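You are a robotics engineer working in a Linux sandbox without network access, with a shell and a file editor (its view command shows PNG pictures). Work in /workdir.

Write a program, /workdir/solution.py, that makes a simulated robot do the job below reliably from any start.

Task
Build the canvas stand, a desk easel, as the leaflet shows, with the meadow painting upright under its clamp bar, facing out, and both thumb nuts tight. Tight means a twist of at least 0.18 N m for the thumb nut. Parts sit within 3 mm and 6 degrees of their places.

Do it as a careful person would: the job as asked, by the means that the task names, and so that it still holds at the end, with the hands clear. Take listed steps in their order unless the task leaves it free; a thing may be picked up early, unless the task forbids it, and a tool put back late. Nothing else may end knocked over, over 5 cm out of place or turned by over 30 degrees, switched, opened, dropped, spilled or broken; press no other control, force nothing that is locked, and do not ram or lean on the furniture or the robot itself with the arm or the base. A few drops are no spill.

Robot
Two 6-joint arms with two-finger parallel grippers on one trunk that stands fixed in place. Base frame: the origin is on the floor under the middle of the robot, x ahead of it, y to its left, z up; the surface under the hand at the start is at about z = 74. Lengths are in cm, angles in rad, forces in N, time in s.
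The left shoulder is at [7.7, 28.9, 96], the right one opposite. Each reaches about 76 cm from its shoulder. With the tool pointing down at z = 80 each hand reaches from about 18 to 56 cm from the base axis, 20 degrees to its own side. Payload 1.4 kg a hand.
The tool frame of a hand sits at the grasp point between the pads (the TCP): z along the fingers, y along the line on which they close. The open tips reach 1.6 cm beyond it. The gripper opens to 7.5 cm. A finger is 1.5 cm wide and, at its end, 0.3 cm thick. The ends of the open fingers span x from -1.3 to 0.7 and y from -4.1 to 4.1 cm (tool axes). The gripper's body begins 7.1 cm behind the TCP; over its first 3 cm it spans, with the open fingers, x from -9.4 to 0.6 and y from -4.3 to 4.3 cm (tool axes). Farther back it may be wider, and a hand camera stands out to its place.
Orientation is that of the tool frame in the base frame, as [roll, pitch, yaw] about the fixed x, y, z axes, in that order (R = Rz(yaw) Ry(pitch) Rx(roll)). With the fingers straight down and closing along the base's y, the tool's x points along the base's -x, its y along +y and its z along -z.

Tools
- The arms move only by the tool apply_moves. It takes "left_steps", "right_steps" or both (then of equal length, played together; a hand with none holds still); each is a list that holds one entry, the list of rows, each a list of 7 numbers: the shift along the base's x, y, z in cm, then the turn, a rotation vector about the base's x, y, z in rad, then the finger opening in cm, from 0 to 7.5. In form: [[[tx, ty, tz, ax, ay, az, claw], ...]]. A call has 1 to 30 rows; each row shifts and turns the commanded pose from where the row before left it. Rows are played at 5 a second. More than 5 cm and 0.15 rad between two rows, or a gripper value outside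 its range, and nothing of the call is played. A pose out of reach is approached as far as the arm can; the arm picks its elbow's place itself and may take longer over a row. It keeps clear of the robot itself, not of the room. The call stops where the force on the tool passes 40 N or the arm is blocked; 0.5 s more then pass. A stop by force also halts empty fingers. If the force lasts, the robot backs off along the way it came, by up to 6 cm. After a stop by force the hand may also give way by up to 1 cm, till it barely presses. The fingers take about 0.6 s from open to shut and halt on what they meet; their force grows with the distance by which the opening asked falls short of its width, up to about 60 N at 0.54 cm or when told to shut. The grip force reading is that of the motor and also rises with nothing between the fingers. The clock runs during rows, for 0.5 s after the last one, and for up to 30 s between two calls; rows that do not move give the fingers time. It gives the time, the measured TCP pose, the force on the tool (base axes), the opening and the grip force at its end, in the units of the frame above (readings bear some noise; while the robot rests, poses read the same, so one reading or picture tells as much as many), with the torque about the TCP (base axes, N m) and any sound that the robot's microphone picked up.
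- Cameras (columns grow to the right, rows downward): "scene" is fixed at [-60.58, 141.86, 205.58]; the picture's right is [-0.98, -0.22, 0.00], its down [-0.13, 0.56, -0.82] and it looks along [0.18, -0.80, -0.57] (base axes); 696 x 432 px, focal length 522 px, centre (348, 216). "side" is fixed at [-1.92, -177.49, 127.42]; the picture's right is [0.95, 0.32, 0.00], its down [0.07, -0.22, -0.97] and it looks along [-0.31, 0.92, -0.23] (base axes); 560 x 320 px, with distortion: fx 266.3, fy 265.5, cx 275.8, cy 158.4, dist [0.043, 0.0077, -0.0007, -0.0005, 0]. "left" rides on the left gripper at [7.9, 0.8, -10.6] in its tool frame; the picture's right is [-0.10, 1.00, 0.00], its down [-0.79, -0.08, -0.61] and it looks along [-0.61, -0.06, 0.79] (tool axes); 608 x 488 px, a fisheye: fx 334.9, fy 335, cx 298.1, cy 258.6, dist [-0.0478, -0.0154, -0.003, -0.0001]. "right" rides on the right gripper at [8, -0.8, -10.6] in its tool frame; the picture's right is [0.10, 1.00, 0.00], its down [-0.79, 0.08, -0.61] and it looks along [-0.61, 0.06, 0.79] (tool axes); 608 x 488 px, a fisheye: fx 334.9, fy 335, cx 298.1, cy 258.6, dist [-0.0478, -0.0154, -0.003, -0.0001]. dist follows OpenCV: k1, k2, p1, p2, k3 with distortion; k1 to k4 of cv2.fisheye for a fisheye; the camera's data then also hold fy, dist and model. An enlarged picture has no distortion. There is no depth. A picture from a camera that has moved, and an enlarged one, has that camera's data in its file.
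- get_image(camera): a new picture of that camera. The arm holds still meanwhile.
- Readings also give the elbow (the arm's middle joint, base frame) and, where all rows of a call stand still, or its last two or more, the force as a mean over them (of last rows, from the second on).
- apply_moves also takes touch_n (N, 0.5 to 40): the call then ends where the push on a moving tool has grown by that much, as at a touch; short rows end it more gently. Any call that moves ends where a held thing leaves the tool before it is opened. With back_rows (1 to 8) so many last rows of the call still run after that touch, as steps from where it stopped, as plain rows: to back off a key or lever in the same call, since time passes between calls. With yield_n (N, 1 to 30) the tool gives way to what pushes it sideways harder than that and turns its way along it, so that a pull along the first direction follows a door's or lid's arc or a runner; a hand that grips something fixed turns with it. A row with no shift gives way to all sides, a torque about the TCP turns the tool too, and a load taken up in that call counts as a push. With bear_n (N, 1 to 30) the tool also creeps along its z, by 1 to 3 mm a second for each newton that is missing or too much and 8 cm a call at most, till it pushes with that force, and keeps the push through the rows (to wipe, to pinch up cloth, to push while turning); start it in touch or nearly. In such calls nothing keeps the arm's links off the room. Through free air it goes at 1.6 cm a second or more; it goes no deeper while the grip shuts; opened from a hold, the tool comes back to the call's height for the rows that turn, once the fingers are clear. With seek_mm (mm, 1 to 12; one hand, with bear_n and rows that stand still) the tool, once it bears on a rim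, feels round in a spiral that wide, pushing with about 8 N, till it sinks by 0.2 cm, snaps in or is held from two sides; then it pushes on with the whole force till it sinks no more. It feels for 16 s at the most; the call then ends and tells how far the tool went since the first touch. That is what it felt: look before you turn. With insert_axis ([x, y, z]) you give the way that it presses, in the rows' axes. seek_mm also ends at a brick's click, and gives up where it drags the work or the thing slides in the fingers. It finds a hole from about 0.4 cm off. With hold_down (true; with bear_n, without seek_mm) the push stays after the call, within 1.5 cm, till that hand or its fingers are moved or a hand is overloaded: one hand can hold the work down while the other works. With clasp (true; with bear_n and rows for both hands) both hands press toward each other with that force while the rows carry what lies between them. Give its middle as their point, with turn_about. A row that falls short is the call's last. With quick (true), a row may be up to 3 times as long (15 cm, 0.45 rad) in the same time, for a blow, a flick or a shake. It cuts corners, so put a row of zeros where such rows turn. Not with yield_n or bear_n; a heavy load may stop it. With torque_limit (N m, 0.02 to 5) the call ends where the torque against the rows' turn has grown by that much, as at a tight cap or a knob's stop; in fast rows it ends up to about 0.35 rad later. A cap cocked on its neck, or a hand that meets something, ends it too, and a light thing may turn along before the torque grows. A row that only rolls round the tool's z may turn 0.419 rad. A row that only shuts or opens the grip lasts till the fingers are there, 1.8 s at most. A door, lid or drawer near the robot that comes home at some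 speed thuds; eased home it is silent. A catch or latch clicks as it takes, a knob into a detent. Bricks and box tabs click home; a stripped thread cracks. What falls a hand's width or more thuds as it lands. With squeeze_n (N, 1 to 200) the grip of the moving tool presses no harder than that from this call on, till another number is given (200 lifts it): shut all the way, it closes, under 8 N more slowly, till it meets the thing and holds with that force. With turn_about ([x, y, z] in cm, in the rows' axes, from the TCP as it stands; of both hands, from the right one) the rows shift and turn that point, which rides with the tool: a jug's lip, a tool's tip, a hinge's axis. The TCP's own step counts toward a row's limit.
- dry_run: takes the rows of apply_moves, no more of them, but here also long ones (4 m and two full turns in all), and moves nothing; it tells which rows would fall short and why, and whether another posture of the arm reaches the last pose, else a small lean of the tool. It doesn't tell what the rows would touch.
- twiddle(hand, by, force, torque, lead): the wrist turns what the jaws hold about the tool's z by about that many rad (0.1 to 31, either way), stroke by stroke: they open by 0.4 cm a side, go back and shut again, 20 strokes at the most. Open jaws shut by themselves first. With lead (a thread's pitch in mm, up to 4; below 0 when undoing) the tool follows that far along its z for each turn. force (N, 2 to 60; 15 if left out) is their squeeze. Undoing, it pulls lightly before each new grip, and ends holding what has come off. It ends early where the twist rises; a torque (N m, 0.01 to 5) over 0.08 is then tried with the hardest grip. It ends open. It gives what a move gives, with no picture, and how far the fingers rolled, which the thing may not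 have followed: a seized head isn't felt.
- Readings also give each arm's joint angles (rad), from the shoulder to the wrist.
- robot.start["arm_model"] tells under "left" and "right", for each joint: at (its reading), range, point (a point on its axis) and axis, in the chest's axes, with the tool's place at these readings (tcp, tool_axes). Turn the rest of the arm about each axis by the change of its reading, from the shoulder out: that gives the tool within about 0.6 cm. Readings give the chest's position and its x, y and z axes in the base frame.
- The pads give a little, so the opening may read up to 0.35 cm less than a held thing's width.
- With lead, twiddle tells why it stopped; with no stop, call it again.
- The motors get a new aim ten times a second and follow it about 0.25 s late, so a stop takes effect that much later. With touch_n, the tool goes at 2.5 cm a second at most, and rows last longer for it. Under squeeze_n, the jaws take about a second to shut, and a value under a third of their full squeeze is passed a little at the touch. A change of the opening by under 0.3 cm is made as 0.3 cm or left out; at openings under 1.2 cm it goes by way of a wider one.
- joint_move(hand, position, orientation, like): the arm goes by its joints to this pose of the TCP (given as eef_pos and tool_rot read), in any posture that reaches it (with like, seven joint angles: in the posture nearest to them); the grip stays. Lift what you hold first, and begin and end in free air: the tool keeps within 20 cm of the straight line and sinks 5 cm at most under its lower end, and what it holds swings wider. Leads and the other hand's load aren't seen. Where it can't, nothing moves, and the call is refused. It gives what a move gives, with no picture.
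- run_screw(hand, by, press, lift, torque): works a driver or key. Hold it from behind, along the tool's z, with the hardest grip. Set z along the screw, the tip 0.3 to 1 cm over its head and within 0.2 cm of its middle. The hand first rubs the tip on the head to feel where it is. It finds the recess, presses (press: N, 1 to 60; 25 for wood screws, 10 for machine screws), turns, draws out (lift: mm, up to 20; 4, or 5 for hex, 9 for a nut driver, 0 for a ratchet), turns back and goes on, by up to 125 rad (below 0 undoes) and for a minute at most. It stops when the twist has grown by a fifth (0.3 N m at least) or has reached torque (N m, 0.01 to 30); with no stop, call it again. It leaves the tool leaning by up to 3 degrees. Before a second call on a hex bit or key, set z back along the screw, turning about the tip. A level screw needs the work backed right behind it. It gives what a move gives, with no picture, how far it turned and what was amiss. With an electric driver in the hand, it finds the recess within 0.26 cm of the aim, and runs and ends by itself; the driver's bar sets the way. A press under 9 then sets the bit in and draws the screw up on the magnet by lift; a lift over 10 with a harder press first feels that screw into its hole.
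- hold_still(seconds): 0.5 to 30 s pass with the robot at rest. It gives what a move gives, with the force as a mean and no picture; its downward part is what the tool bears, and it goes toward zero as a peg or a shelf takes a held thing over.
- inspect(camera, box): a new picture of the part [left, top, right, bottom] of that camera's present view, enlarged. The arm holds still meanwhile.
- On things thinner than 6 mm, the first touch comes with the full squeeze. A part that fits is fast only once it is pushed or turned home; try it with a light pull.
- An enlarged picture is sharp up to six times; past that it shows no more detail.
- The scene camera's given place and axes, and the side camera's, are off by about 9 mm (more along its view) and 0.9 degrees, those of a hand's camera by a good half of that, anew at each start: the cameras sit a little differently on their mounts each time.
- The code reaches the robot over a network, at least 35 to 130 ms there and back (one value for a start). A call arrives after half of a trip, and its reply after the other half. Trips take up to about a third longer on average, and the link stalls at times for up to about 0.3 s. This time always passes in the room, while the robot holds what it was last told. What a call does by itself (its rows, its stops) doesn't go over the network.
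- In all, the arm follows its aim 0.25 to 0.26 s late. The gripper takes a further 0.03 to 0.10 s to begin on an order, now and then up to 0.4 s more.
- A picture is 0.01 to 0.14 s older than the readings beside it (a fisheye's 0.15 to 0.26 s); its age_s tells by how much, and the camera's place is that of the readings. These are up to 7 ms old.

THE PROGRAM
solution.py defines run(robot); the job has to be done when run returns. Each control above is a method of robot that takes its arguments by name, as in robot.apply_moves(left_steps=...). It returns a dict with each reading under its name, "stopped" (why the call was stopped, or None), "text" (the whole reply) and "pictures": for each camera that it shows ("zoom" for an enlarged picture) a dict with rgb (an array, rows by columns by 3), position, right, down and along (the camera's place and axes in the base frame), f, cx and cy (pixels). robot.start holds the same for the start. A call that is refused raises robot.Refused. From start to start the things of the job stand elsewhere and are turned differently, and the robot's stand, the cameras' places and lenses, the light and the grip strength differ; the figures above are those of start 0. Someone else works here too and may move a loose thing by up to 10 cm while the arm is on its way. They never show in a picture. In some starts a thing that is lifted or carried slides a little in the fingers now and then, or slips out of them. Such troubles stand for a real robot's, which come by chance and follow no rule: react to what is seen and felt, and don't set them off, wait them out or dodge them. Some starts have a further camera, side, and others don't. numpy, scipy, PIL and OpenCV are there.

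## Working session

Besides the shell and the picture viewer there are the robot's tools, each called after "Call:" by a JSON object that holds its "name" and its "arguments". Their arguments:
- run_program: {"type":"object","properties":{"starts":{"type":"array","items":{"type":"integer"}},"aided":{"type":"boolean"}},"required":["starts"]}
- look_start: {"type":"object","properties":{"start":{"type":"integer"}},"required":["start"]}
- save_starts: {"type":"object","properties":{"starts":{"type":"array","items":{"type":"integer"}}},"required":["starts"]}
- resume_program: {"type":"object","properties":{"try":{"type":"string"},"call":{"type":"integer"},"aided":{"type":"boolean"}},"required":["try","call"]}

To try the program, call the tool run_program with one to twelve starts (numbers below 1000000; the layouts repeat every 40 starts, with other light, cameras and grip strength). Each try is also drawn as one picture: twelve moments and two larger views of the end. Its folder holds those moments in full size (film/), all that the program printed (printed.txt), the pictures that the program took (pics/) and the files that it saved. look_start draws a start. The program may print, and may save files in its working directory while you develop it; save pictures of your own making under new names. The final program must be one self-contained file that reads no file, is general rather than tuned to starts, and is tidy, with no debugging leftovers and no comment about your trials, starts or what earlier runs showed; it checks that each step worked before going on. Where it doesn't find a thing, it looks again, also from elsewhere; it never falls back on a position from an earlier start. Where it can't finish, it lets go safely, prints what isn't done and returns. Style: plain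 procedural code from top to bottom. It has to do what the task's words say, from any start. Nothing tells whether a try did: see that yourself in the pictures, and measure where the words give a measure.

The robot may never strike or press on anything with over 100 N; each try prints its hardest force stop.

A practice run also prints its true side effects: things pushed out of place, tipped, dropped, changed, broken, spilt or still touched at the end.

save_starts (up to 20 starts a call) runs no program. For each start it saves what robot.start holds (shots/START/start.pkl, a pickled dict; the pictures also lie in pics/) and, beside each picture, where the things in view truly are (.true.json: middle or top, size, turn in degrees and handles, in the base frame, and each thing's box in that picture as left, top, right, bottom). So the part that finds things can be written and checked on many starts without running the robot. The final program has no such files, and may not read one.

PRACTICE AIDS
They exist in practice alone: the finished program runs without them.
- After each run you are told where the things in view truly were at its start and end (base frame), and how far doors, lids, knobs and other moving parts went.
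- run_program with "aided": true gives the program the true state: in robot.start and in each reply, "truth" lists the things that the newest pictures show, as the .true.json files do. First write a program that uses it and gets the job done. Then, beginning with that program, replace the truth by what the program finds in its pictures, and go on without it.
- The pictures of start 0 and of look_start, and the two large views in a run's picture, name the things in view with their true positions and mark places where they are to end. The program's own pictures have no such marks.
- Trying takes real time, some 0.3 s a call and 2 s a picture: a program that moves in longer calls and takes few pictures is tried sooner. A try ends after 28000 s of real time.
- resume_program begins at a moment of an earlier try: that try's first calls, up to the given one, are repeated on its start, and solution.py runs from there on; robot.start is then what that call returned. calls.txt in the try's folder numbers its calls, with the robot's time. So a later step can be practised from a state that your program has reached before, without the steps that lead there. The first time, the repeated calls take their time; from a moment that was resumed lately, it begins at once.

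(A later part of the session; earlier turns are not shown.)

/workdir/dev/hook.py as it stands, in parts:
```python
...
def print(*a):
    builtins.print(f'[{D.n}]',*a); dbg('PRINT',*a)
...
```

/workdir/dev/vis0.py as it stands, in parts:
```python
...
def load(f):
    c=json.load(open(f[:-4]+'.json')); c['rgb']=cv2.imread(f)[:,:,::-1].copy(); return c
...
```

```bash
cd /workdir; python3 - <<'E'
import pickle,numpy as np,collections
np.set_printoptions(precision=2,suppress=True,linewidth=200)
R=pickle.load(open('tmp/r1.pkl','rb'))+pickle.load(open('tmp/r2.pkl','rb'))
for n in ('base','ledge','clamp bar','upright 1','back rail','head rail','cup','nut 1','painting'):
    t=np.array([r[5:] for r in R if r[2]==n and r[4] and r[6]>0.55],float); f=[r for r in R if r[2]==n and not r[4] and r[6]>0.55]
    print(n,len(t),'true pct 3/10/50: score',np.percentile(t[:,0],[3,10,50]),'share',np.percentile(t[:,1],[3,10,50]),'contrast',np.percentile(t[:,2],[3,10,50]),'tab',np.percentile(t[:,3],[3,10,50]),'ev',np.percentile(t[:,4],[3,10,50]))
    for r in f[:14]: print('     false',r[0],r[1],r[3],np.array(r[5:],float))
    if len(f)>14: print('     ... total',len(f))
E
```

```text
base 87 true pct 3/10/50: score [0.39 0.45 0.51] share [0.69 0.71 0.78] contrast [0.38 0.44 0.5 ] tab [0.29 0.32 0.39] ev [22.01 25.31 45.86]
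ledge 40 true pct 3/10/50: score [0.3  0.32 0.43] share [0.59 0.68 0.84] contrast [0.15 0.21 0.38] tab [0.35 0.41 0.54] ev [ 0.77  5.91 27.94]
     false 028_start49 6 1 [  0.23   0.64   0.13   0.26   1.12   0.71 102.3   -2.4   38.27 -75.4 ]
     false 028_start49 9 1 [  0.26   0.57   0.23   0.27   0.91   0.47  48.42  -2.61  40.51 -75.61]
     false 028_start50 0 1 [  0.3    0.56   0.16   0.19   9.57   1.    97.02  -3.05  46.68 -70.27]
     false 028_start50 6 1 [  0.22   0.67   0.11   0.28  -2.45   0.54 103.73  -2.87  57.9  -70.29]
     false 028_start50 12 0 [ 0.28  0.83  0.13  0.89  3.99  0.12 58.26 22.55 54.69 30.  ]
     false 027_start16 0 0 [ 0.35  0.63  0.24  0.51  5.07  0.25 44.45  2.51 33.51 32.33]
     false 027_start16 12 1 [  0.31   0.67   0.14   0.     9.11   0.98 102.18  -6.71  43.73  71.95]
     false 028_start58 6 0 [ 0.38  0.75  0.36  0.94  5.01  0.2  37.79 24.54 46.26 31.19]
     false 028_start66 9 0 [ 0.32  0.57  0.2   0.64  3.01  0.22 97.37 -0.02 46.39 44.04]
     false 024_start17 6 1 [  0.28   0.72   0.13   0.16  18.09   0.87 107.89  -6.76  49.63 -79.76]
clamp bar 79 true pct 3/10/50: score [0.3  0.32 0.42] share [0.64 0.72 0.94] contrast [0.22 0.27 0.36] tab [0.44 0.51 0.62] ev [16.55 22.66 46.11]
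     false 027_start4 9 0 [  0.29   0.56   0.26   0.72   2.37   0.14  41.59  17.37  41.9  -28.35]
     false 027_start16 12 0 [  0.27   0.61   0.17   0.82   6.3    0.15  42.01  15.51  46.97 -40.76]
upright 1 73 true pct 3/10/50: score [0.43 0.49 0.81] share [0.6  0.68 0.89] contrast [0.42 0.46 0.8 ] tab [0.58 0.67 0.9 ] ev [ 7.82 11.86 30.7 ]
     false 028_start50 0 1 [ 0.46  0.55  0.56  0.62 12.3   0.93 42.69  4.57 36.92 12.61]
     false 028_start53 9 1 [  0.46   0.59   0.42   0.53   0.69   0.38  38.78  -1.07  24.77 -58.8 ]
     false 027_start16 3 1 [  0.47   0.55   0.44   0.56   1.99   0.69  59.86  -0.87  30.13 -19.98]
     false 027_start16 9 0 [ 0.44  0.85  0.28  0.57 20.41  0.65 79.16 13.76 44.76 22.76]
     false 028_start58 12 0 [  0.52   0.7    0.49   0.63   1.34   0.54  61.65  -0.39  20.61 -53.12]
     false 028_start58 12 1 [  0.52   0.8    0.46   0.71   5.89   0.45  65.    -0.42  20.58 -57.61]
     false 028_start60 6 1 [  0.39   0.6    0.31   0.45   9.82   0.97  74.78  -1.97  25.66 -46.59]
     false 028_start60 9 1 [  0.45   0.68   0.37   0.59   5.59   0.29  35.69  -1.84  25.86 -49.81]
     false 028_start66 9 1 [  0.51   0.61   0.49   0.5    0.96   0.65  40.75  -1.31  31.69 -24.7 ]
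     false 027_start1 0 1 [  0.54   0.8    0.49   0.82  10.89   0.75  74.03  -1.66  17.34 -49.8 ]
     false 027_start7 0 1 [  0.38   0.56   0.3    0.28   2.7    0.99  74.82  -2.07  25.78 -50.28]
back rail 81 true pct 3/10/50: score [0.45 0.5  0.62] share [0.82 0.87 0.96] contrast [0.42 0.48 0.6 ] tab [0.39 0.42 0.59] ev [21.96 26.9  42.21]
     false 028_start48 9 1 [ 0.32  0.62  0.31  0.45 18.85  0.49 50.6  -1.96 25.16 -7.96]
     false 028_start53 9 1 [  0.43   0.65   0.38   0.55   6.42   0.39  37.5   -1.6   24.18 -55.83]
     false 027_start16 3 1 [  0.37   0.69   0.28   0.53   4.53   0.46  61.9   -1.36  29.64 -22.94]
     false 028_start58 12 1 [  0.38   0.7    0.34   0.55   2.31   0.41  61.37  -0.92  20.08 -52.87]
     false 028_start60 9 1 [  0.39   0.81   0.35   0.67   6.35   0.27  37.31  -2.35  25.55 -57.79]
     false 028_start62 9 1 [  0.41   0.62   0.28   0.51   4.43   0.41  37.75  -2.26  30.03 -30.04]
     false 028_start66 9 1 [  0.41   0.6    0.36   0.51   4.82   0.47  37.15  -1.83  31.17 -32.55]
     false 027_start1 3 1 [ 0.35  0.58  0.34  0.18 -2.84  1.   54.72 -1.96 17.31 -4.33]
     false 027_start1 9 1 [ 0.3   0.57  0.29  0.15 -6.45  1.   57.69 -1.96 17.47  8.94]
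head rail 68 true pct 3/10/50: score [0.33 0.39 0.5 ] share [0.62 0.75 0.89] contrast [0.25 0.3  0.42] tab [0.52 0.57 0.65] ev [10.69 15.99 31.13]
     false 028_start48 6 1 [ 0.3   0.58  0.27  0.25  4.38  1.   40.24 -2.11 25.03 -6.68]
     false 028_start49 0 1 [ 0.25  0.6   0.14  0.27  0.3   0.89 39.8  -2.04 30.96  7.46]
     false 028_start49 6 1 [  0.29   0.6    0.12   0.24   7.57   1.   100.89  -1.19  35.81 -74.19]
     false 028_start51 6 1 [  0.31   0.55   0.2    0.23  12.85   1.    90.54  -1.32  32.03 -63.32]
     false 028_start52 12 1 [  0.4    0.59   0.35   0.26  12.43   1.    72.64  -2.33  37.8  -68.33]
     false 028_start58 0 1 [  0.33   0.56   0.17   0.28   0.53   1.    97.33  -1.58  50.88 -69.58]
     false 028_start58 12 1 [  0.37   0.56   0.3    0.25  10.5    1.    73.27  -1.45  34.71 -69.45]
     false 027_start7 9 0 [  0.33   0.69   0.06   0.07   7.38   1.   115.75  -0.65  82.46  74.46]
     false 027_start7 9 1 [  0.32   0.67   0.07   0.07   6.39   1.   115.87  -0.74  82.54  74.57]
cup 15 true pct 3/10/50: score [0.48 0.59 0.72] share [0.63 0.67 0.84] contrast [0.33 0.51 0.68] tab [0.78 0.82 0.91] ev [ 7.98 10.61 24.08]
nut 1 76 true pct 3/10/50: score [0.47 0.51 0.73] share [0.6  0.69 0.83] contrast [0.28 0.41 0.67] tab [0.27 0.42 0.71] ev [ 6.72 10.53 15.56]
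painting 59 true pct 3/10/50: score [0.4  0.47 0.75] share [0.67 0.8  0.88] contrast [0.23 0.4  0.63] tab [0.47 0.61 0.84] ev [ 5.94 11.97 31.51]
     false 028_start49 6 0 [  0.75   0.79   0.69   0.51  24.7    1.    78.11  23.14  70.86 -35.72]
     false 028_start50 3 0 [  0.47   0.65   0.37   0.76   8.74   0.41  87.1   13.95  80.05 -41.61]
     false 028_start53 6 0 [  0.68   0.87   0.64   0.41  17.59   0.8   71.87  31.36  62.64 -30.39]
     false 027_start16 3 0 [  0.44   0.72   0.38   0.61   4.57   0.35  65.45  30.23  61.35 -27.2 ]
     false 028_start63 9 0 [  0.74   0.66   0.41   0.72   9.45   0.65  56.84  24.18  69.82 -18.79]
     false 024_start17 0 0 [  0.71   0.66   0.67   0.73   4.29   0.65  76.53  22.63  71.37 -33.29]
     false 024_start17 6 0 [  0.76   0.67   0.69   0.62   9.55   0.89  76.32  22.47  71.53 -32.26]
     false 024_start17 9 0 [  0.64   0.74   0.58   0.78   4.59   0.55  56.9   22.33  71.67 -33.2 ]
```

```bash
cd /workdir && ls && wc -l src/*.py && ls dev runs | head -80
```

```text
__pycache__
dev
pics
runs
shots
solution.py
src
start0
tmp
   128 src/1_geometry.py
   206 src/2_shapes.py
    81 src/3_arms.py
   134 src/4_estimate.py
   403 src/5_vision.py
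   141 src/6_planning.py
   212 src/6b_grips.py
   129 src/7_motion.py
   558 src/8_steps.py
   211 src/8b_mount.py
    83 src/8c_screw.py
    65 src/9_main.py
  2351 total
dev:
base.py
build.sh
bundle.py
c1.py
c2.py
crop.py
f1.py
f2.py
fin.py
fl.sh
hook.py
kin.py
lg.sh
m1.py
m2.py
m3.py
m4.py
m5.py
m6.py
mkck.py
mont.py
old_probe.py
ov.py
replay.py
simall.sh
simplan.py
surv.py
survall.sh
t1.py
t2.py
t3.py
t4.py
tools.py
trace.py
truth.py
vis0.py
x_collect.py

runs:
003_start0
004_start0
005_start0
006_start11
007_start11
008_start0
008_start6
009_start0
010_start0
011_start0
012_start0
013_start0
014_start0
015_start0
016_start0
017_start0
018_start0
019_start0
020_start0
021_start0
022_start14
022_start15
023_start14
023_start15
024_start1
024_start14
024_start16
024_start17
024_start6
024_start8
025_start1
026_start16
027_start1
027_start14
027_start16
027_start17
027_start2
027_start21
027_start25
027_start3
```

```bash
cd /workdir && cat src/1_geometry.py src/2_shapes.py src/3_arms.py
```

```text
"""Build the canvas stand with the meadow painting in it.

The hand cameras find the parts by fitting their shapes to the pictures; the same fits calibrate
both arms.  A small planner picks arms, grasps and paths.  Every step is checked by sight or feel.
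Lengths are in cm, angles in rad, forces in N; poses are 4 x 4 matrices and may come in stacks.
"""
from contextlib import suppress
from copy import deepcopy
from types import SimpleNamespace

import cv2
import numpy as np
from scipy.sparse.csgraph import dijkstra
from scipy.spatial.transform import Rotation

PI = np.pi
EYE = np.eye(4)
HANDS = ("left", "right")
OTHER = {"left": "right", "right": "left"}
SIDE = {"left": 1, "right": -1}
TABLE_Z = 74.0

S = SimpleNamespace()  # everything the program knows; filled by begin()


class Trouble(Exception):
    """A step did not work out; the text says what went wrong."""


# ------------------------------------------------------------------------------------ geometry

def length(v):
    return np.sqrt((np.asarray(v) ** 2).sum(-1))


def unit(v):
    return np.asarray(v) / (length(v)[..., None] + 1e-12)


def dot(a, b):
    return (a * b).sum(-1)


def skew(v):
    return np.cross(np.eye(3), np.asarray(v)[..., None, :])


def nudge(step):
    """Pose from six numbers: a rotation vector and a shift."""
    step = np.asarray(step, float)
    angle = length(step[..., :3])[..., None, None]
    K = skew(unit(step[..., :3]))
    T = np.zeros(step.shape[:-1] + (4, 4))
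    T[..., :3, :3] = np.eye(3) + np.sin(angle) * K + (1 - np.cos(angle)) * (K @ K)
    T[..., :3, 3] = step[..., 3:]
    T[..., 3, 3] = 1
    return T


def step_of(T):
    """The six numbers that nudge() turns into this pose."""
    turn = Rotation.from_matrix(T[..., :3, :3].reshape(-1, 3, 3)).as_rotvec()
    return np.concatenate([turn.reshape(T.shape[:-2] + (3,)), T[..., :3, 3]], -1)


def at(x=0.0, y=0.0, z=0.0):
    place = np.stack(np.broadcast_arrays(x, y, z), -1)
    T = np.tile(EYE, place.shape[:-1] + (1, 1))
    T[..., :3, 3] = place
    return T


def turn(axis, angle):
    """Rotation about the x, y or z axis (0, 1 or 2)."""
    i, j = (axis + 1) % 3, (axis + 2) % 3
    T = np.tile(EYE, np.shape(angle) + (1, 1))
    T[..., i, i] = T[..., j, j] = np.cos(angle)
    T[..., j, i] = np.sin(angle)
    T[..., i, j] = -T[..., j, i]
    return T


def inv(T):
    out = np.array(T)
    out[..., :3, :3] = np.swapaxes(T[..., :3, :3], -1, -2)
    out[..., :3, 3] = -(out[..., :3, :3] @ T[..., :3, 3:])[..., 0]
    return out


def rotated(T, vectors):
    return vectors @ np.swapaxes(T[..., :3, :3], -1, -2)


def placed(T, points):
    return rotated(T, points) + T[..., None, :3, 3]


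def adjoint(T):
    """Carries a small step from the axes of T to the axes that T is given in."""
    R = T[:3, :3]
    return np.block([[R, np.zeros((3, 3))], [skew(T[:3, 3]) @ R, R]])


def aimed(place, z, x):
    """Pose whose z points along z, with its x as near to x as can be."""
    place, z, x = np.broadcast_arrays(place, unit(z), x)
    x = unit(x - z * dot(x, z)[..., None])
    T = np.tile(EYE, z.shape[:-1] + (1, 1))
    T[..., :3, :] = np.stack([x, np.cross(z, x), z, place], -1)
    return T


def between(A, B, share):
    """Poses on the straight way from A to B."""
    return A @ nudge(np.multiply.outer(share, step_of(inv(A) @ B)))


def apart(A, B):
    """Distance and angle between poses."""
    step = step_of(inv(A) @ B)
    return length(step[..., 3:]), length(step[..., :3])


def grid(*ranges):
    """Every combination of the values, as one flat array for each range."""
    return [a.ravel() for a in np.meshgrid(*ranges, indexing="ij")]


# ------------------------------------------------------------------------------------ the things

# Colours as (brightness, red over green, green over blue) in logarithms, relative to the table.
COLOURS = {
    "table": ((-0.15, 0.02, 0.03), (0.35, 0.06, 0.08)),
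    "wood": ((0.10, 0.22, 0.41), (0.42, 0.065, 0.11)),
    "walnut": ((-0.62, 0.42, 0.33), (0.42, 0.10, 0.14)),
    "green": ((-0.35, -0.22, 0.25), (0.45, 0.08, 0.10)),
    "brass": ((-0.20, 0.26, 0.92), (0.55, 0.10, 0.21)),
    "meadow": ((-0.30, -0.17, 0.76), (0.45, 0.12, 0.23)),
    "sky": ((0.00, -0.20, -0.15), (0.40, 0.09, 0.09)),
    "paper": ((0.60, 0.04, 0.08), (0.25, 0.06, 0.08)),
    "dark": ((-1.30, 0.00, 0.00), (0.35, 0.10, 0.12)),
}
CLASSES = list(COLOURS) + ["pale", None]
ZERO = np.zeros(3)
X, Y, Z = np.eye(3)


def line(a, b, out, face, other=ZERO, radius=0.0, colour=None, gap=0.9):
    """Samples along an edge: centre, tangent, outward, the two face normals, radius, colour."""
    a, b = np.array(a, float), np.array(b, float)
    count = int(np.clip(length(b - a) / gap + 1, 2, 16))
    rim = min(0.25, 0.25 * length(b - a)) * unit(b - a)
    return [np.r_[p, unit(b - a), out, face, other, radius, CLASSES.index(colour)]
            for p in np.linspace(a + rim, b - rim, count)]


def circle(centre, radius, face, outward, colour, round_off=0.0, count=20):
    """Samples round the outer (outward 1) or the inner (outward -1) rim of a flat face."""
    rows = []
    for a in np.arange(count) * 2 * PI / count:
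        ray = np.array([np.cos(a), np.sin(a), 0])
        wall = ray if outward > 0 and not round_off else ZERO
        rows.append(np.r_[centre + radius * ray, np.cross(Z, ray), outward * ray, face, wall, round_off,
                          CLASSES.index(colour)])
    return rows


def moved(rows, T):
    rows = np.array(rows)
    vectors = rotated(T, rows[:, 3:15].reshape(-1, 3)).reshape(-1, 12)
    return list(np.hstack([placed(T, rows[:, :3]), vectors, rows[:, 15:]]))


def box(T, size, colour, bevel=0.03):
    half, rows = np.array(size) / 2, []
    for k, a, b in zip(*grid(range(3), (-1, 1), (-1, 1))):
        along, face, other = np.eye(3)[k], a * np.eye(3)[k - 1], b * np.eye(3)[k - 2]
        mid = (face + other) * (half - bevel)
        rows += line(mid - along * half, mid + along * half, unit(face + other), face, other, bevel, colour)
    return SimpleNamespace(pose=T, half=half, corner=0.0, rows=moved(rows, T))


def drum(low, high, radius, colour):
    rows = circle(high * Z, radius, Z, 1, colour) + circle(low * Z, radius, -Z, 1, colour)
    if radius < 0.5:
        rows = []
    for face, other in ((X, Y), (Y, -X), (-X, -Y), (-Y, X)):
        rows += line(low * Z, high * Z, unit(face + other), face, other, radius, colour, 0.5)
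    half = np.array([radius, radius, (high - low) / 2])
    return SimpleNamespace(pose=at(z=(low + high) / 2), half=half, corner=radius, rows=rows)


def square_hole(T, wide, deep, colour, face=Z):
    rows = []
    for out, along in ((X, Y), (-X, Y), (Y, X), (-Y, X)):
        half = np.array([wide, deep, 0]) / 2
        rows += line((-out - along) * half, (-out + along) * half, out, face, colour=colour, gap=0.5)
    return moved(rows, T)


def depth_to(poses, half, corner, points):
    """Signed distance of points (..., n, 3) from each of k solids, as (..., k, n)."""
    local = np.abs(placed(inv(poses), points[..., None, :, :])) - half[:, None]
    a, b = local[..., 0] + corner[:, None], local[..., 1] + corner[:, None]
    flat = np.hypot(np.maximum(a, 0), np.maximum(b, 0)) + np.minimum(np.maximum(a, b), 0) - corner[:, None]
    tall = local[..., 2]
    return np.hypot(np.maximum(flat, 0), np.maximum(tall, 0)) + np.minimum(np.maximum(flat, tall), 0)


def shape(solids, marks=(), lies=(EYE,), twins=(EYE,), flip=None):
    """A rigid thing.  lies: the ways it can rest on the table, the usual one first;
    twins: the turns that leave it unchanged; flip: a turn that leaves it looking much the same."""
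    form = SimpleNamespace(poses=np.array([s.pose for s in solids]), half=np.array([s.half for s in solids]),
                           corner=np.array([s.corner for s in solids]), twins=np.array(twins), flip=flip)
    rows = np.array([row for s in solids for row in s.rows])
    tips = rows[:, :3] + rows[:, 15:16] * unit(rows[:, 9:12] + rows[:, 12:15])
    form.skin = tips
    for k in (9, 12):
        beyond = tips + 0.2 * rows[:, k:k + 3] - 0.1 * rows[:, 21 - k:24 - k]
        keep = depth_to(form.poses, form.half, form.corner, beyond).min(0) > 0
        rows, tips = rows[keep], tips[keep]
    rows = np.vstack([rows, *marks])
    form.centre, form.tangent, form.out, form.face, form.other = rows[:, :15].reshape(-1, 5, 3).swapaxes(0, 1)
    form.radius, form.colour = rows[:, 15], rows[:, 16].astype(int)
    form.middle = (form.skin.min(0) + form.skin.max(0)) / 2
    form.reach = length(form.skin - form.middle).max()
    form.round = len(twins) > 2
    form.lies = [on_table(form, way) for way in lies]
    return form


def on_table(form, way):
    """The pose of a thing that is turned this way and touches the table with its middle over the origin."""
    middle = rotated(way, form.middle)
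    return at(-middle[0], -middle[1], TABLE_Z - rotated(way, form.skin)[:, 2].min()) @ way


def bar(size, offset, hole, colour, extra=(), **traits):
    """A cross bar; its origin is on the underside, midway between the two holes."""
    marks = []
    for x, (z, face) in ((x, top) for x in (-6, 6) for top in ((size[2], Z), (0, -Z))):
        if len(hole) == 2:
            marks += square_hole(at(x, 0, z), *hole, colour, face)
        else:
            marks += circle(np.array([x, 0, z]), hole[0] / 2, face, -1, colour, count=10)
    return shape([box(at(0, offset, size[2] / 2), size, colour), *extra], marks, **traits)


LEAN = np.radians(10)
RISE = at(0, 2.7, 6.2) @ turn(0, -LEAN)  # midway between the socket mouths, z along the uprights
RING = at(7.5, -5.68, 2.0)
REST_FLOOR = 0.8  # the painting stands this high in its rest
HALF_TURN = turn(2, PI)
ROLLS = turn(0, np.array([0, PI, PI / 2, -PI / 2]))
SPINS = turn(2, np.arange(24) * PI / 12)
LEAFLET_SHEET = at(0, -9.5, 0.2) @ turn(0, -PI / 6)


def finger_outline():
    """The edges of the open fingers that the hand's own camera sees against the table."""
    outer = ((0.54, 0.37, 1.35), (0.56, 0.62, -0.1), (0.58, 0.78, -1.15), (0.6, 1.33, -2.55), (0.63, 2.26, -4.85))
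    inner = ((-1.17, 0.07, 1.1), (-1.5, 0.02, 0.45), (-2.85, 0.08, -1.2), (-4.2, 0.18, -2.6))
    rows = []
    for side in (-1, 1):
        for corners, out in ((outer, side * Y), (inner, -side * Y)):
            corners = (np.array(corners) + 3.75 * Y) * (1, side, 1)
            for a, b in zip(corners, corners[1:]):
                rows += line(a, b, out, X, colour="dark", gap=0.3)
        rows += line((0.52, 3.8 * side, 1.5), (0.52, 4.05 * side, 1.5), Z, X, colour="dark")
    return rows


def all_shapes():
    sockets = [box(RISE @ at(x, 0, -2.3), (3.6, 2.7, 4.6), "wood", 0.08) for x in (-6, 6)]
    mouths = square_hole(RISE @ at(-6), 2.08, 1.28, "wood") + square_hole(RISE @ at(6), 2.08, 1.28, "wood")
    ring = [row for way in (1, -1) for row in circle(RING[:3, 3] + 0.3 * Z, 2.25, Z, way, "brass", 0.25)]
    # A long outward vector marks a soft border: it is judged by its colours and not fitted as an edge.
    scenery = (line((-8, -0.8, 7.3), (8, -0.8, 7.3), 5 * Z, -Y, colour="meadow", gap=1.5)
               + line((-8, -0.8, 13), (3, -0.8, 13), 4 * Z, -Y, colour="sky", gap=1.5)
               + line((-9, -0.8, 1), (-9, -0.8, 6), -1.5 * X, -Y, colour="meadow", gap=0.6)
               + line((9, -0.8, 1), (9, -0.8, 6), 1.5 * X, -Y, colour="meadow", gap=0.6))
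    return {
        "base": shape([box(at(z=1), (22, 17, 2), "wood", 0.15), *sockets], mouths + ring, flip=HALF_TURN),
        "upright": shape([box(at(z=6), (2, 1.2, 12), "wood", 0.08), box(at(z=16.35), (1.4, 1.2, 8.7), "wood", 0.08),
                          drum(20.7, 23.1, 0.3, None)], lies=[turn(0, -PI / 2), turn(1, PI / 2)],
                         twins=(EYE, HALF_TURN), flip=at(z=20.7) @ turn(0, PI)),
        "ledge": bar((20, 5.2, 1.4), -1.3, (2.08, 1.28), "walnut", lies=ROLLS, flip=at(y=-2.6) @ HALF_TURN,
                     extra=[box(at(0, -3.58, 1.75), (20, 0.64, 0.7), "walnut", 0.1)]),
        "back rail": bar((15.6, 2.7, 1.8), 0, (1.48, 1.28), "wood", lies=ROLLS[[0, 2]],
                         twins=(EYE, HALF_TURN)),
        "clamp bar": bar((15.6, 5.1, 1.4), -1.2, (1.48, 1.28), "green", lies=ROLLS, flip=at(y=-2.4) @ HALF_TURN,
                         extra=[box(at(0, y, -0.3), (15.6, 0.45, 0.6), "green") for y in (1.12, -3.52)]),
        "head rail": bar((15.6, 2.4, 1.2), 0, (0.8,), "walnut", lies=ROLLS[[0, 2]], twins=(EYE, HALF_TURN)),
        "nut": shape([drum(0.4, 1.4, 1.3, "brass"), drum(0, 0.4, 0.8, "brass")],
                     circle(1.4 * Z, 0.33, Z, -1, None, count=8) + circle(ZERO, 0.33, -Z, -1, None, count=8),
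                     lies=ROLLS[:3], twins=SPINS),
        "cup": shape([drum(0, 4.2, 1.85, "pale")], circle(4.2 * Z, 1.52, Z, -1, "pale"), lies=ROLLS[:3], twins=SPINS),
        "painting": shape([box(at(z=6.5), (18, 1.6, 13), None, 0.05)], scenery, lies=ROLLS[[0, 3, 2]]),
        "rest": shape([box(at(z=0.4), (12, 6, 0.8), "wood", 0.12)]
                      + [box(at(0, y, 1.8), (11, 1.0, 2), "wood", 0.12) for y in (-1.4, 1.4)]),
        "fingers": shape([box(at(-4.4, 0, -8.1), (10, 10, 2), None)], finger_outline()),
        "leaflet": shape([box(LEAFLET_SHEET @ at(0, 0.2, 15.05), (42, 0.4, 30.1), "paper")]),
    }


SHAPES = all_shapes()
KINDS = {"leaflet": "leaflet", "base": "base", "painting": "painting", "rest": "rest", "ledge": "ledge",
         "clamp bar": "clamp bar", "upright 1": "upright", "upright 2": "upright", "back rail": "back rail",
         "head rail": "head rail", "cup": "cup", "nut 1": "nut", "nut 2": "nut"}
UPRIGHTS = ("upright 1", "upright 2")
BARS = ("ledge", "back rail", "clamp bar", "head rail")
NUTS = ("nut 1", "nut 2")

SOCKET_DEPTH = 3.6
SHOULDER, NECK, STUD = np.array([12, 20.7, 23.1]) - SOCKET_DEPTH  # the steps of an upright, over its socket
PAINTING_TOP = 14.4
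THREAD = 0.7  # a nut slides down its stud to this height before the thread takes it
PIVOT = at(z=-SOCKET_DEPTH / 2)
LEANING = RISE @ PIVOT @ turn(0, -0.033) @ inv(PIVOT)  # the uprights sink back as far as their sockets allow
# Where each part ends up on the base, and the heights over that place at which it meets a closer fit.
SEATS = {
    "upright 1": (RISE @ at(-6, 0, -SOCKET_DEPTH), [SOCKET_DEPTH]),
    "upright 2": (RISE @ at(6, 0, -SOCKET_DEPTH), [SOCKET_DEPTH]),
    "ledge": (RISE, [STUD, NECK, SHOULDER]),
    "back rail": (LEANING @ at(z=SHOULDER), [STUD - SHOULDER, NECK - SHOULDER]),
    "painting": (RISE @ at(0, -2.15, 1.4), [0.7]),
    "clamp bar": (LEANING @ at(z=PAINTING_TOP), [STUD - PAINTING_TOP, NECK - PAINTING_TOP]),
    "head rail": (LEANING @ at(z=NECK), [STUD - NECK]),
    "nut 1": (LEANING @ at(-6, 0, NECK + 1.2), [STUD - NECK - 1.2]),
    "nut 2": (LEANING @ at(6, 0, NECK + 1.2), [STUD - NECK - 1.2]),
    "cup": (RING @ at(z=0.15), [0.45]),
}


# ------------------------------------------------------------------------------------ the arms

JOINT_AXES = (2, 1, 1, 1, 2, 0)
LINKS = (EYE, at(2, 0, 0), at(0, 0, 26.4) @ turn(1, -PI / 2), at(24.5, 0, 6), at(7.4, 0, 0), EYE)
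FLANGE = at(16.63, 0, -4.4) @ turn(1, PI / 2)
UPPER_ARM, FOREARM, ELBOW_BEND = 26.4, np.hypot(24.5, 6), np.arctan2(6, 24.5)
JOINT_LOW = np.array([-2.0, -1.536, 0.035, -1.536, -1.536, -2.059])
JOINT_HIGH = np.array([2.0, 2.059, 3.054, 1.536, 1.536, 2.059])


def arm_frames(root, joints):
    """The frames of the six joints and of the tool."""
    frames, T = [], root
    for k, axis in enumerate(JOINT_AXES):
        T = T @ LINKS[k] @ turn(axis, joints[..., k])
        frames.append(T)
    return frames + [T @ FLANGE]


def arm_joints(root, T):
    """Joint angles for tool poses, and how far the wrist stays short of a stretched arm."""
    T = inv(root) @ T @ inv(FLANGE)
    wrist = T[..., :3, 3]
    yaw = np.arctan2(wrist[..., 1], wrist[..., 0])
    A = turn(2, -yaw) @ T
    pitch = np.arctan2(-A[..., 2, 0], A[..., 0, 0])
    out = A[..., 0, 3] - 2 - 7.4 * np.cos(pitch)
    up = wrist[..., 2] + 7.4 * np.sin(pitch)
    span = np.hypot(out, up)
    bend = np.arccos(np.clip((span ** 2 - UPPER_ARM ** 2 - FOREARM ** 2) / (2 * UPPER_ARM * FOREARM), -1, 1))
    shoulder = np.arctan2(out, up) - np.arctan2(FOREARM * np.sin(bend), UPPER_ARM + FOREARM * np.cos(bend))
    elbow = bend + ELBOW_BEND
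    joints = [yaw, shoulder, elbow, pitch - shoulder - elbow + PI / 2,
              np.arcsin(np.clip(A[..., 1, 0], -1, 1)), np.arctan2(-A[..., 1, 2], A[..., 1, 1])]
    return np.stack(joints, -1), UPPER_ARM + FOREARM - span


def read_joints(reply, hand):
    q, s = reply[hand + "_joint angles"], -SIDE[hand]
    return np.array([s * q[0], q[1], q[3], q[4], s * (PI / 2 - q[5]), s * q[6]])


def hand_balls():
    """Balls (centre, radius, finger side) that fill the gripper, in the tool's axes."""
    balls = []
    for z, radius in ((1.42, 0.17), (0.6, 0.24), (-0.3, 0.33), (-1.3, 0.45), (-2.5, 0.63), (-3.7, 0.85), (-5.0, 1.1), (-6.6, 1.25)):
        back = max(-1.1 + 1.13 * (z - 1.42), -9.9)
        for x, side in zip(*grid(np.linspace(back + radius, 0.6 - radius, 3 + (z < 0) + (z < -3)), (-1, 1))):
            balls.append((x, side * radius, z, radius, side))
        balls += [(back + 0.5, side * (2 * radius - 0.4), z, 0.4, side) for side in (-1, 1) if radius > 0.6]
    balls += [(x, y, -8.2, 1.3, 0) for x, y in zip(*grid(np.linspace(-8.2, -0.6, 4), np.linspace(-4, 4, 4)))]
    balls += [(-0.3, y, -7.1, 0.8, 0) for y in np.linspace(-3, 3, 6)] + [(-4.4, 0, z, 3.2, 0) for z in (-11.5, -15)]
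    balls += [(x, 0, -12, 0.7, 0) for x in (0, 1.5, 3, 4.5, 6)] + [(8.4, 0, -11.3, 1.9, 0)]
    return np.array(balls)


HAND_BALLS = hand_balls()
PAD = np.array([-0.35, 0, 0.9])  # the middle of the pads' tips
ARM_BALLS = ((1, 0, 0, 4.5), (1, 0, 7, 3.8), (1, 0, 14, 4.0), (1, 0, 18, 4.0), (1, 0, 22, 4.2), (2, 0, 0, 5.0),
             (2, 4, 1, 4.3), (2, 4, 6, 3.8), (2, 9, 4, 4.5), (2, 14, 5, 4.0), (2, 19, 6, 3.5), (3, 0, 0, 4.0),
             (3, 4, 4, 3.5), (4, 0, 0, 3.3), (4, 0, 4.5, 3.3), (4, 0, 8, 3.3))  # joint, x, z, radius
BALL_RADII = np.r_[HAND_BALLS[:, 3], [ball[3] for ball in ARM_BALLS]]


def gripper_points(opening):
    return HAND_BALLS[:, :3] + np.multiply.outer(np.asarray(opening) / 2, HAND_BALLS[:, 4:] * Y)


def true_frames(hand, joints):
    """The frames of an arm at true joint angles, with the errors of its root and its flange."""
    frames = arm_frames(true_root(hand), joints)
    return frames[:-1] + [frames[-1] @ nudge(S.x[ARM_SLOT[hand]][12:18])]


def ball_centres(hand, joints, opening):
    """Where the balls of a whole arm are at these true joint angles."""
    frames = true_frames(hand, joints)
    links = [placed(frames[k], np.array([[x, 0, z]], float)) for k, x, z, _ in ARM_BALLS]
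    return np.concatenate([placed(frames[-1], gripper_points(opening))] + links, -2)
```

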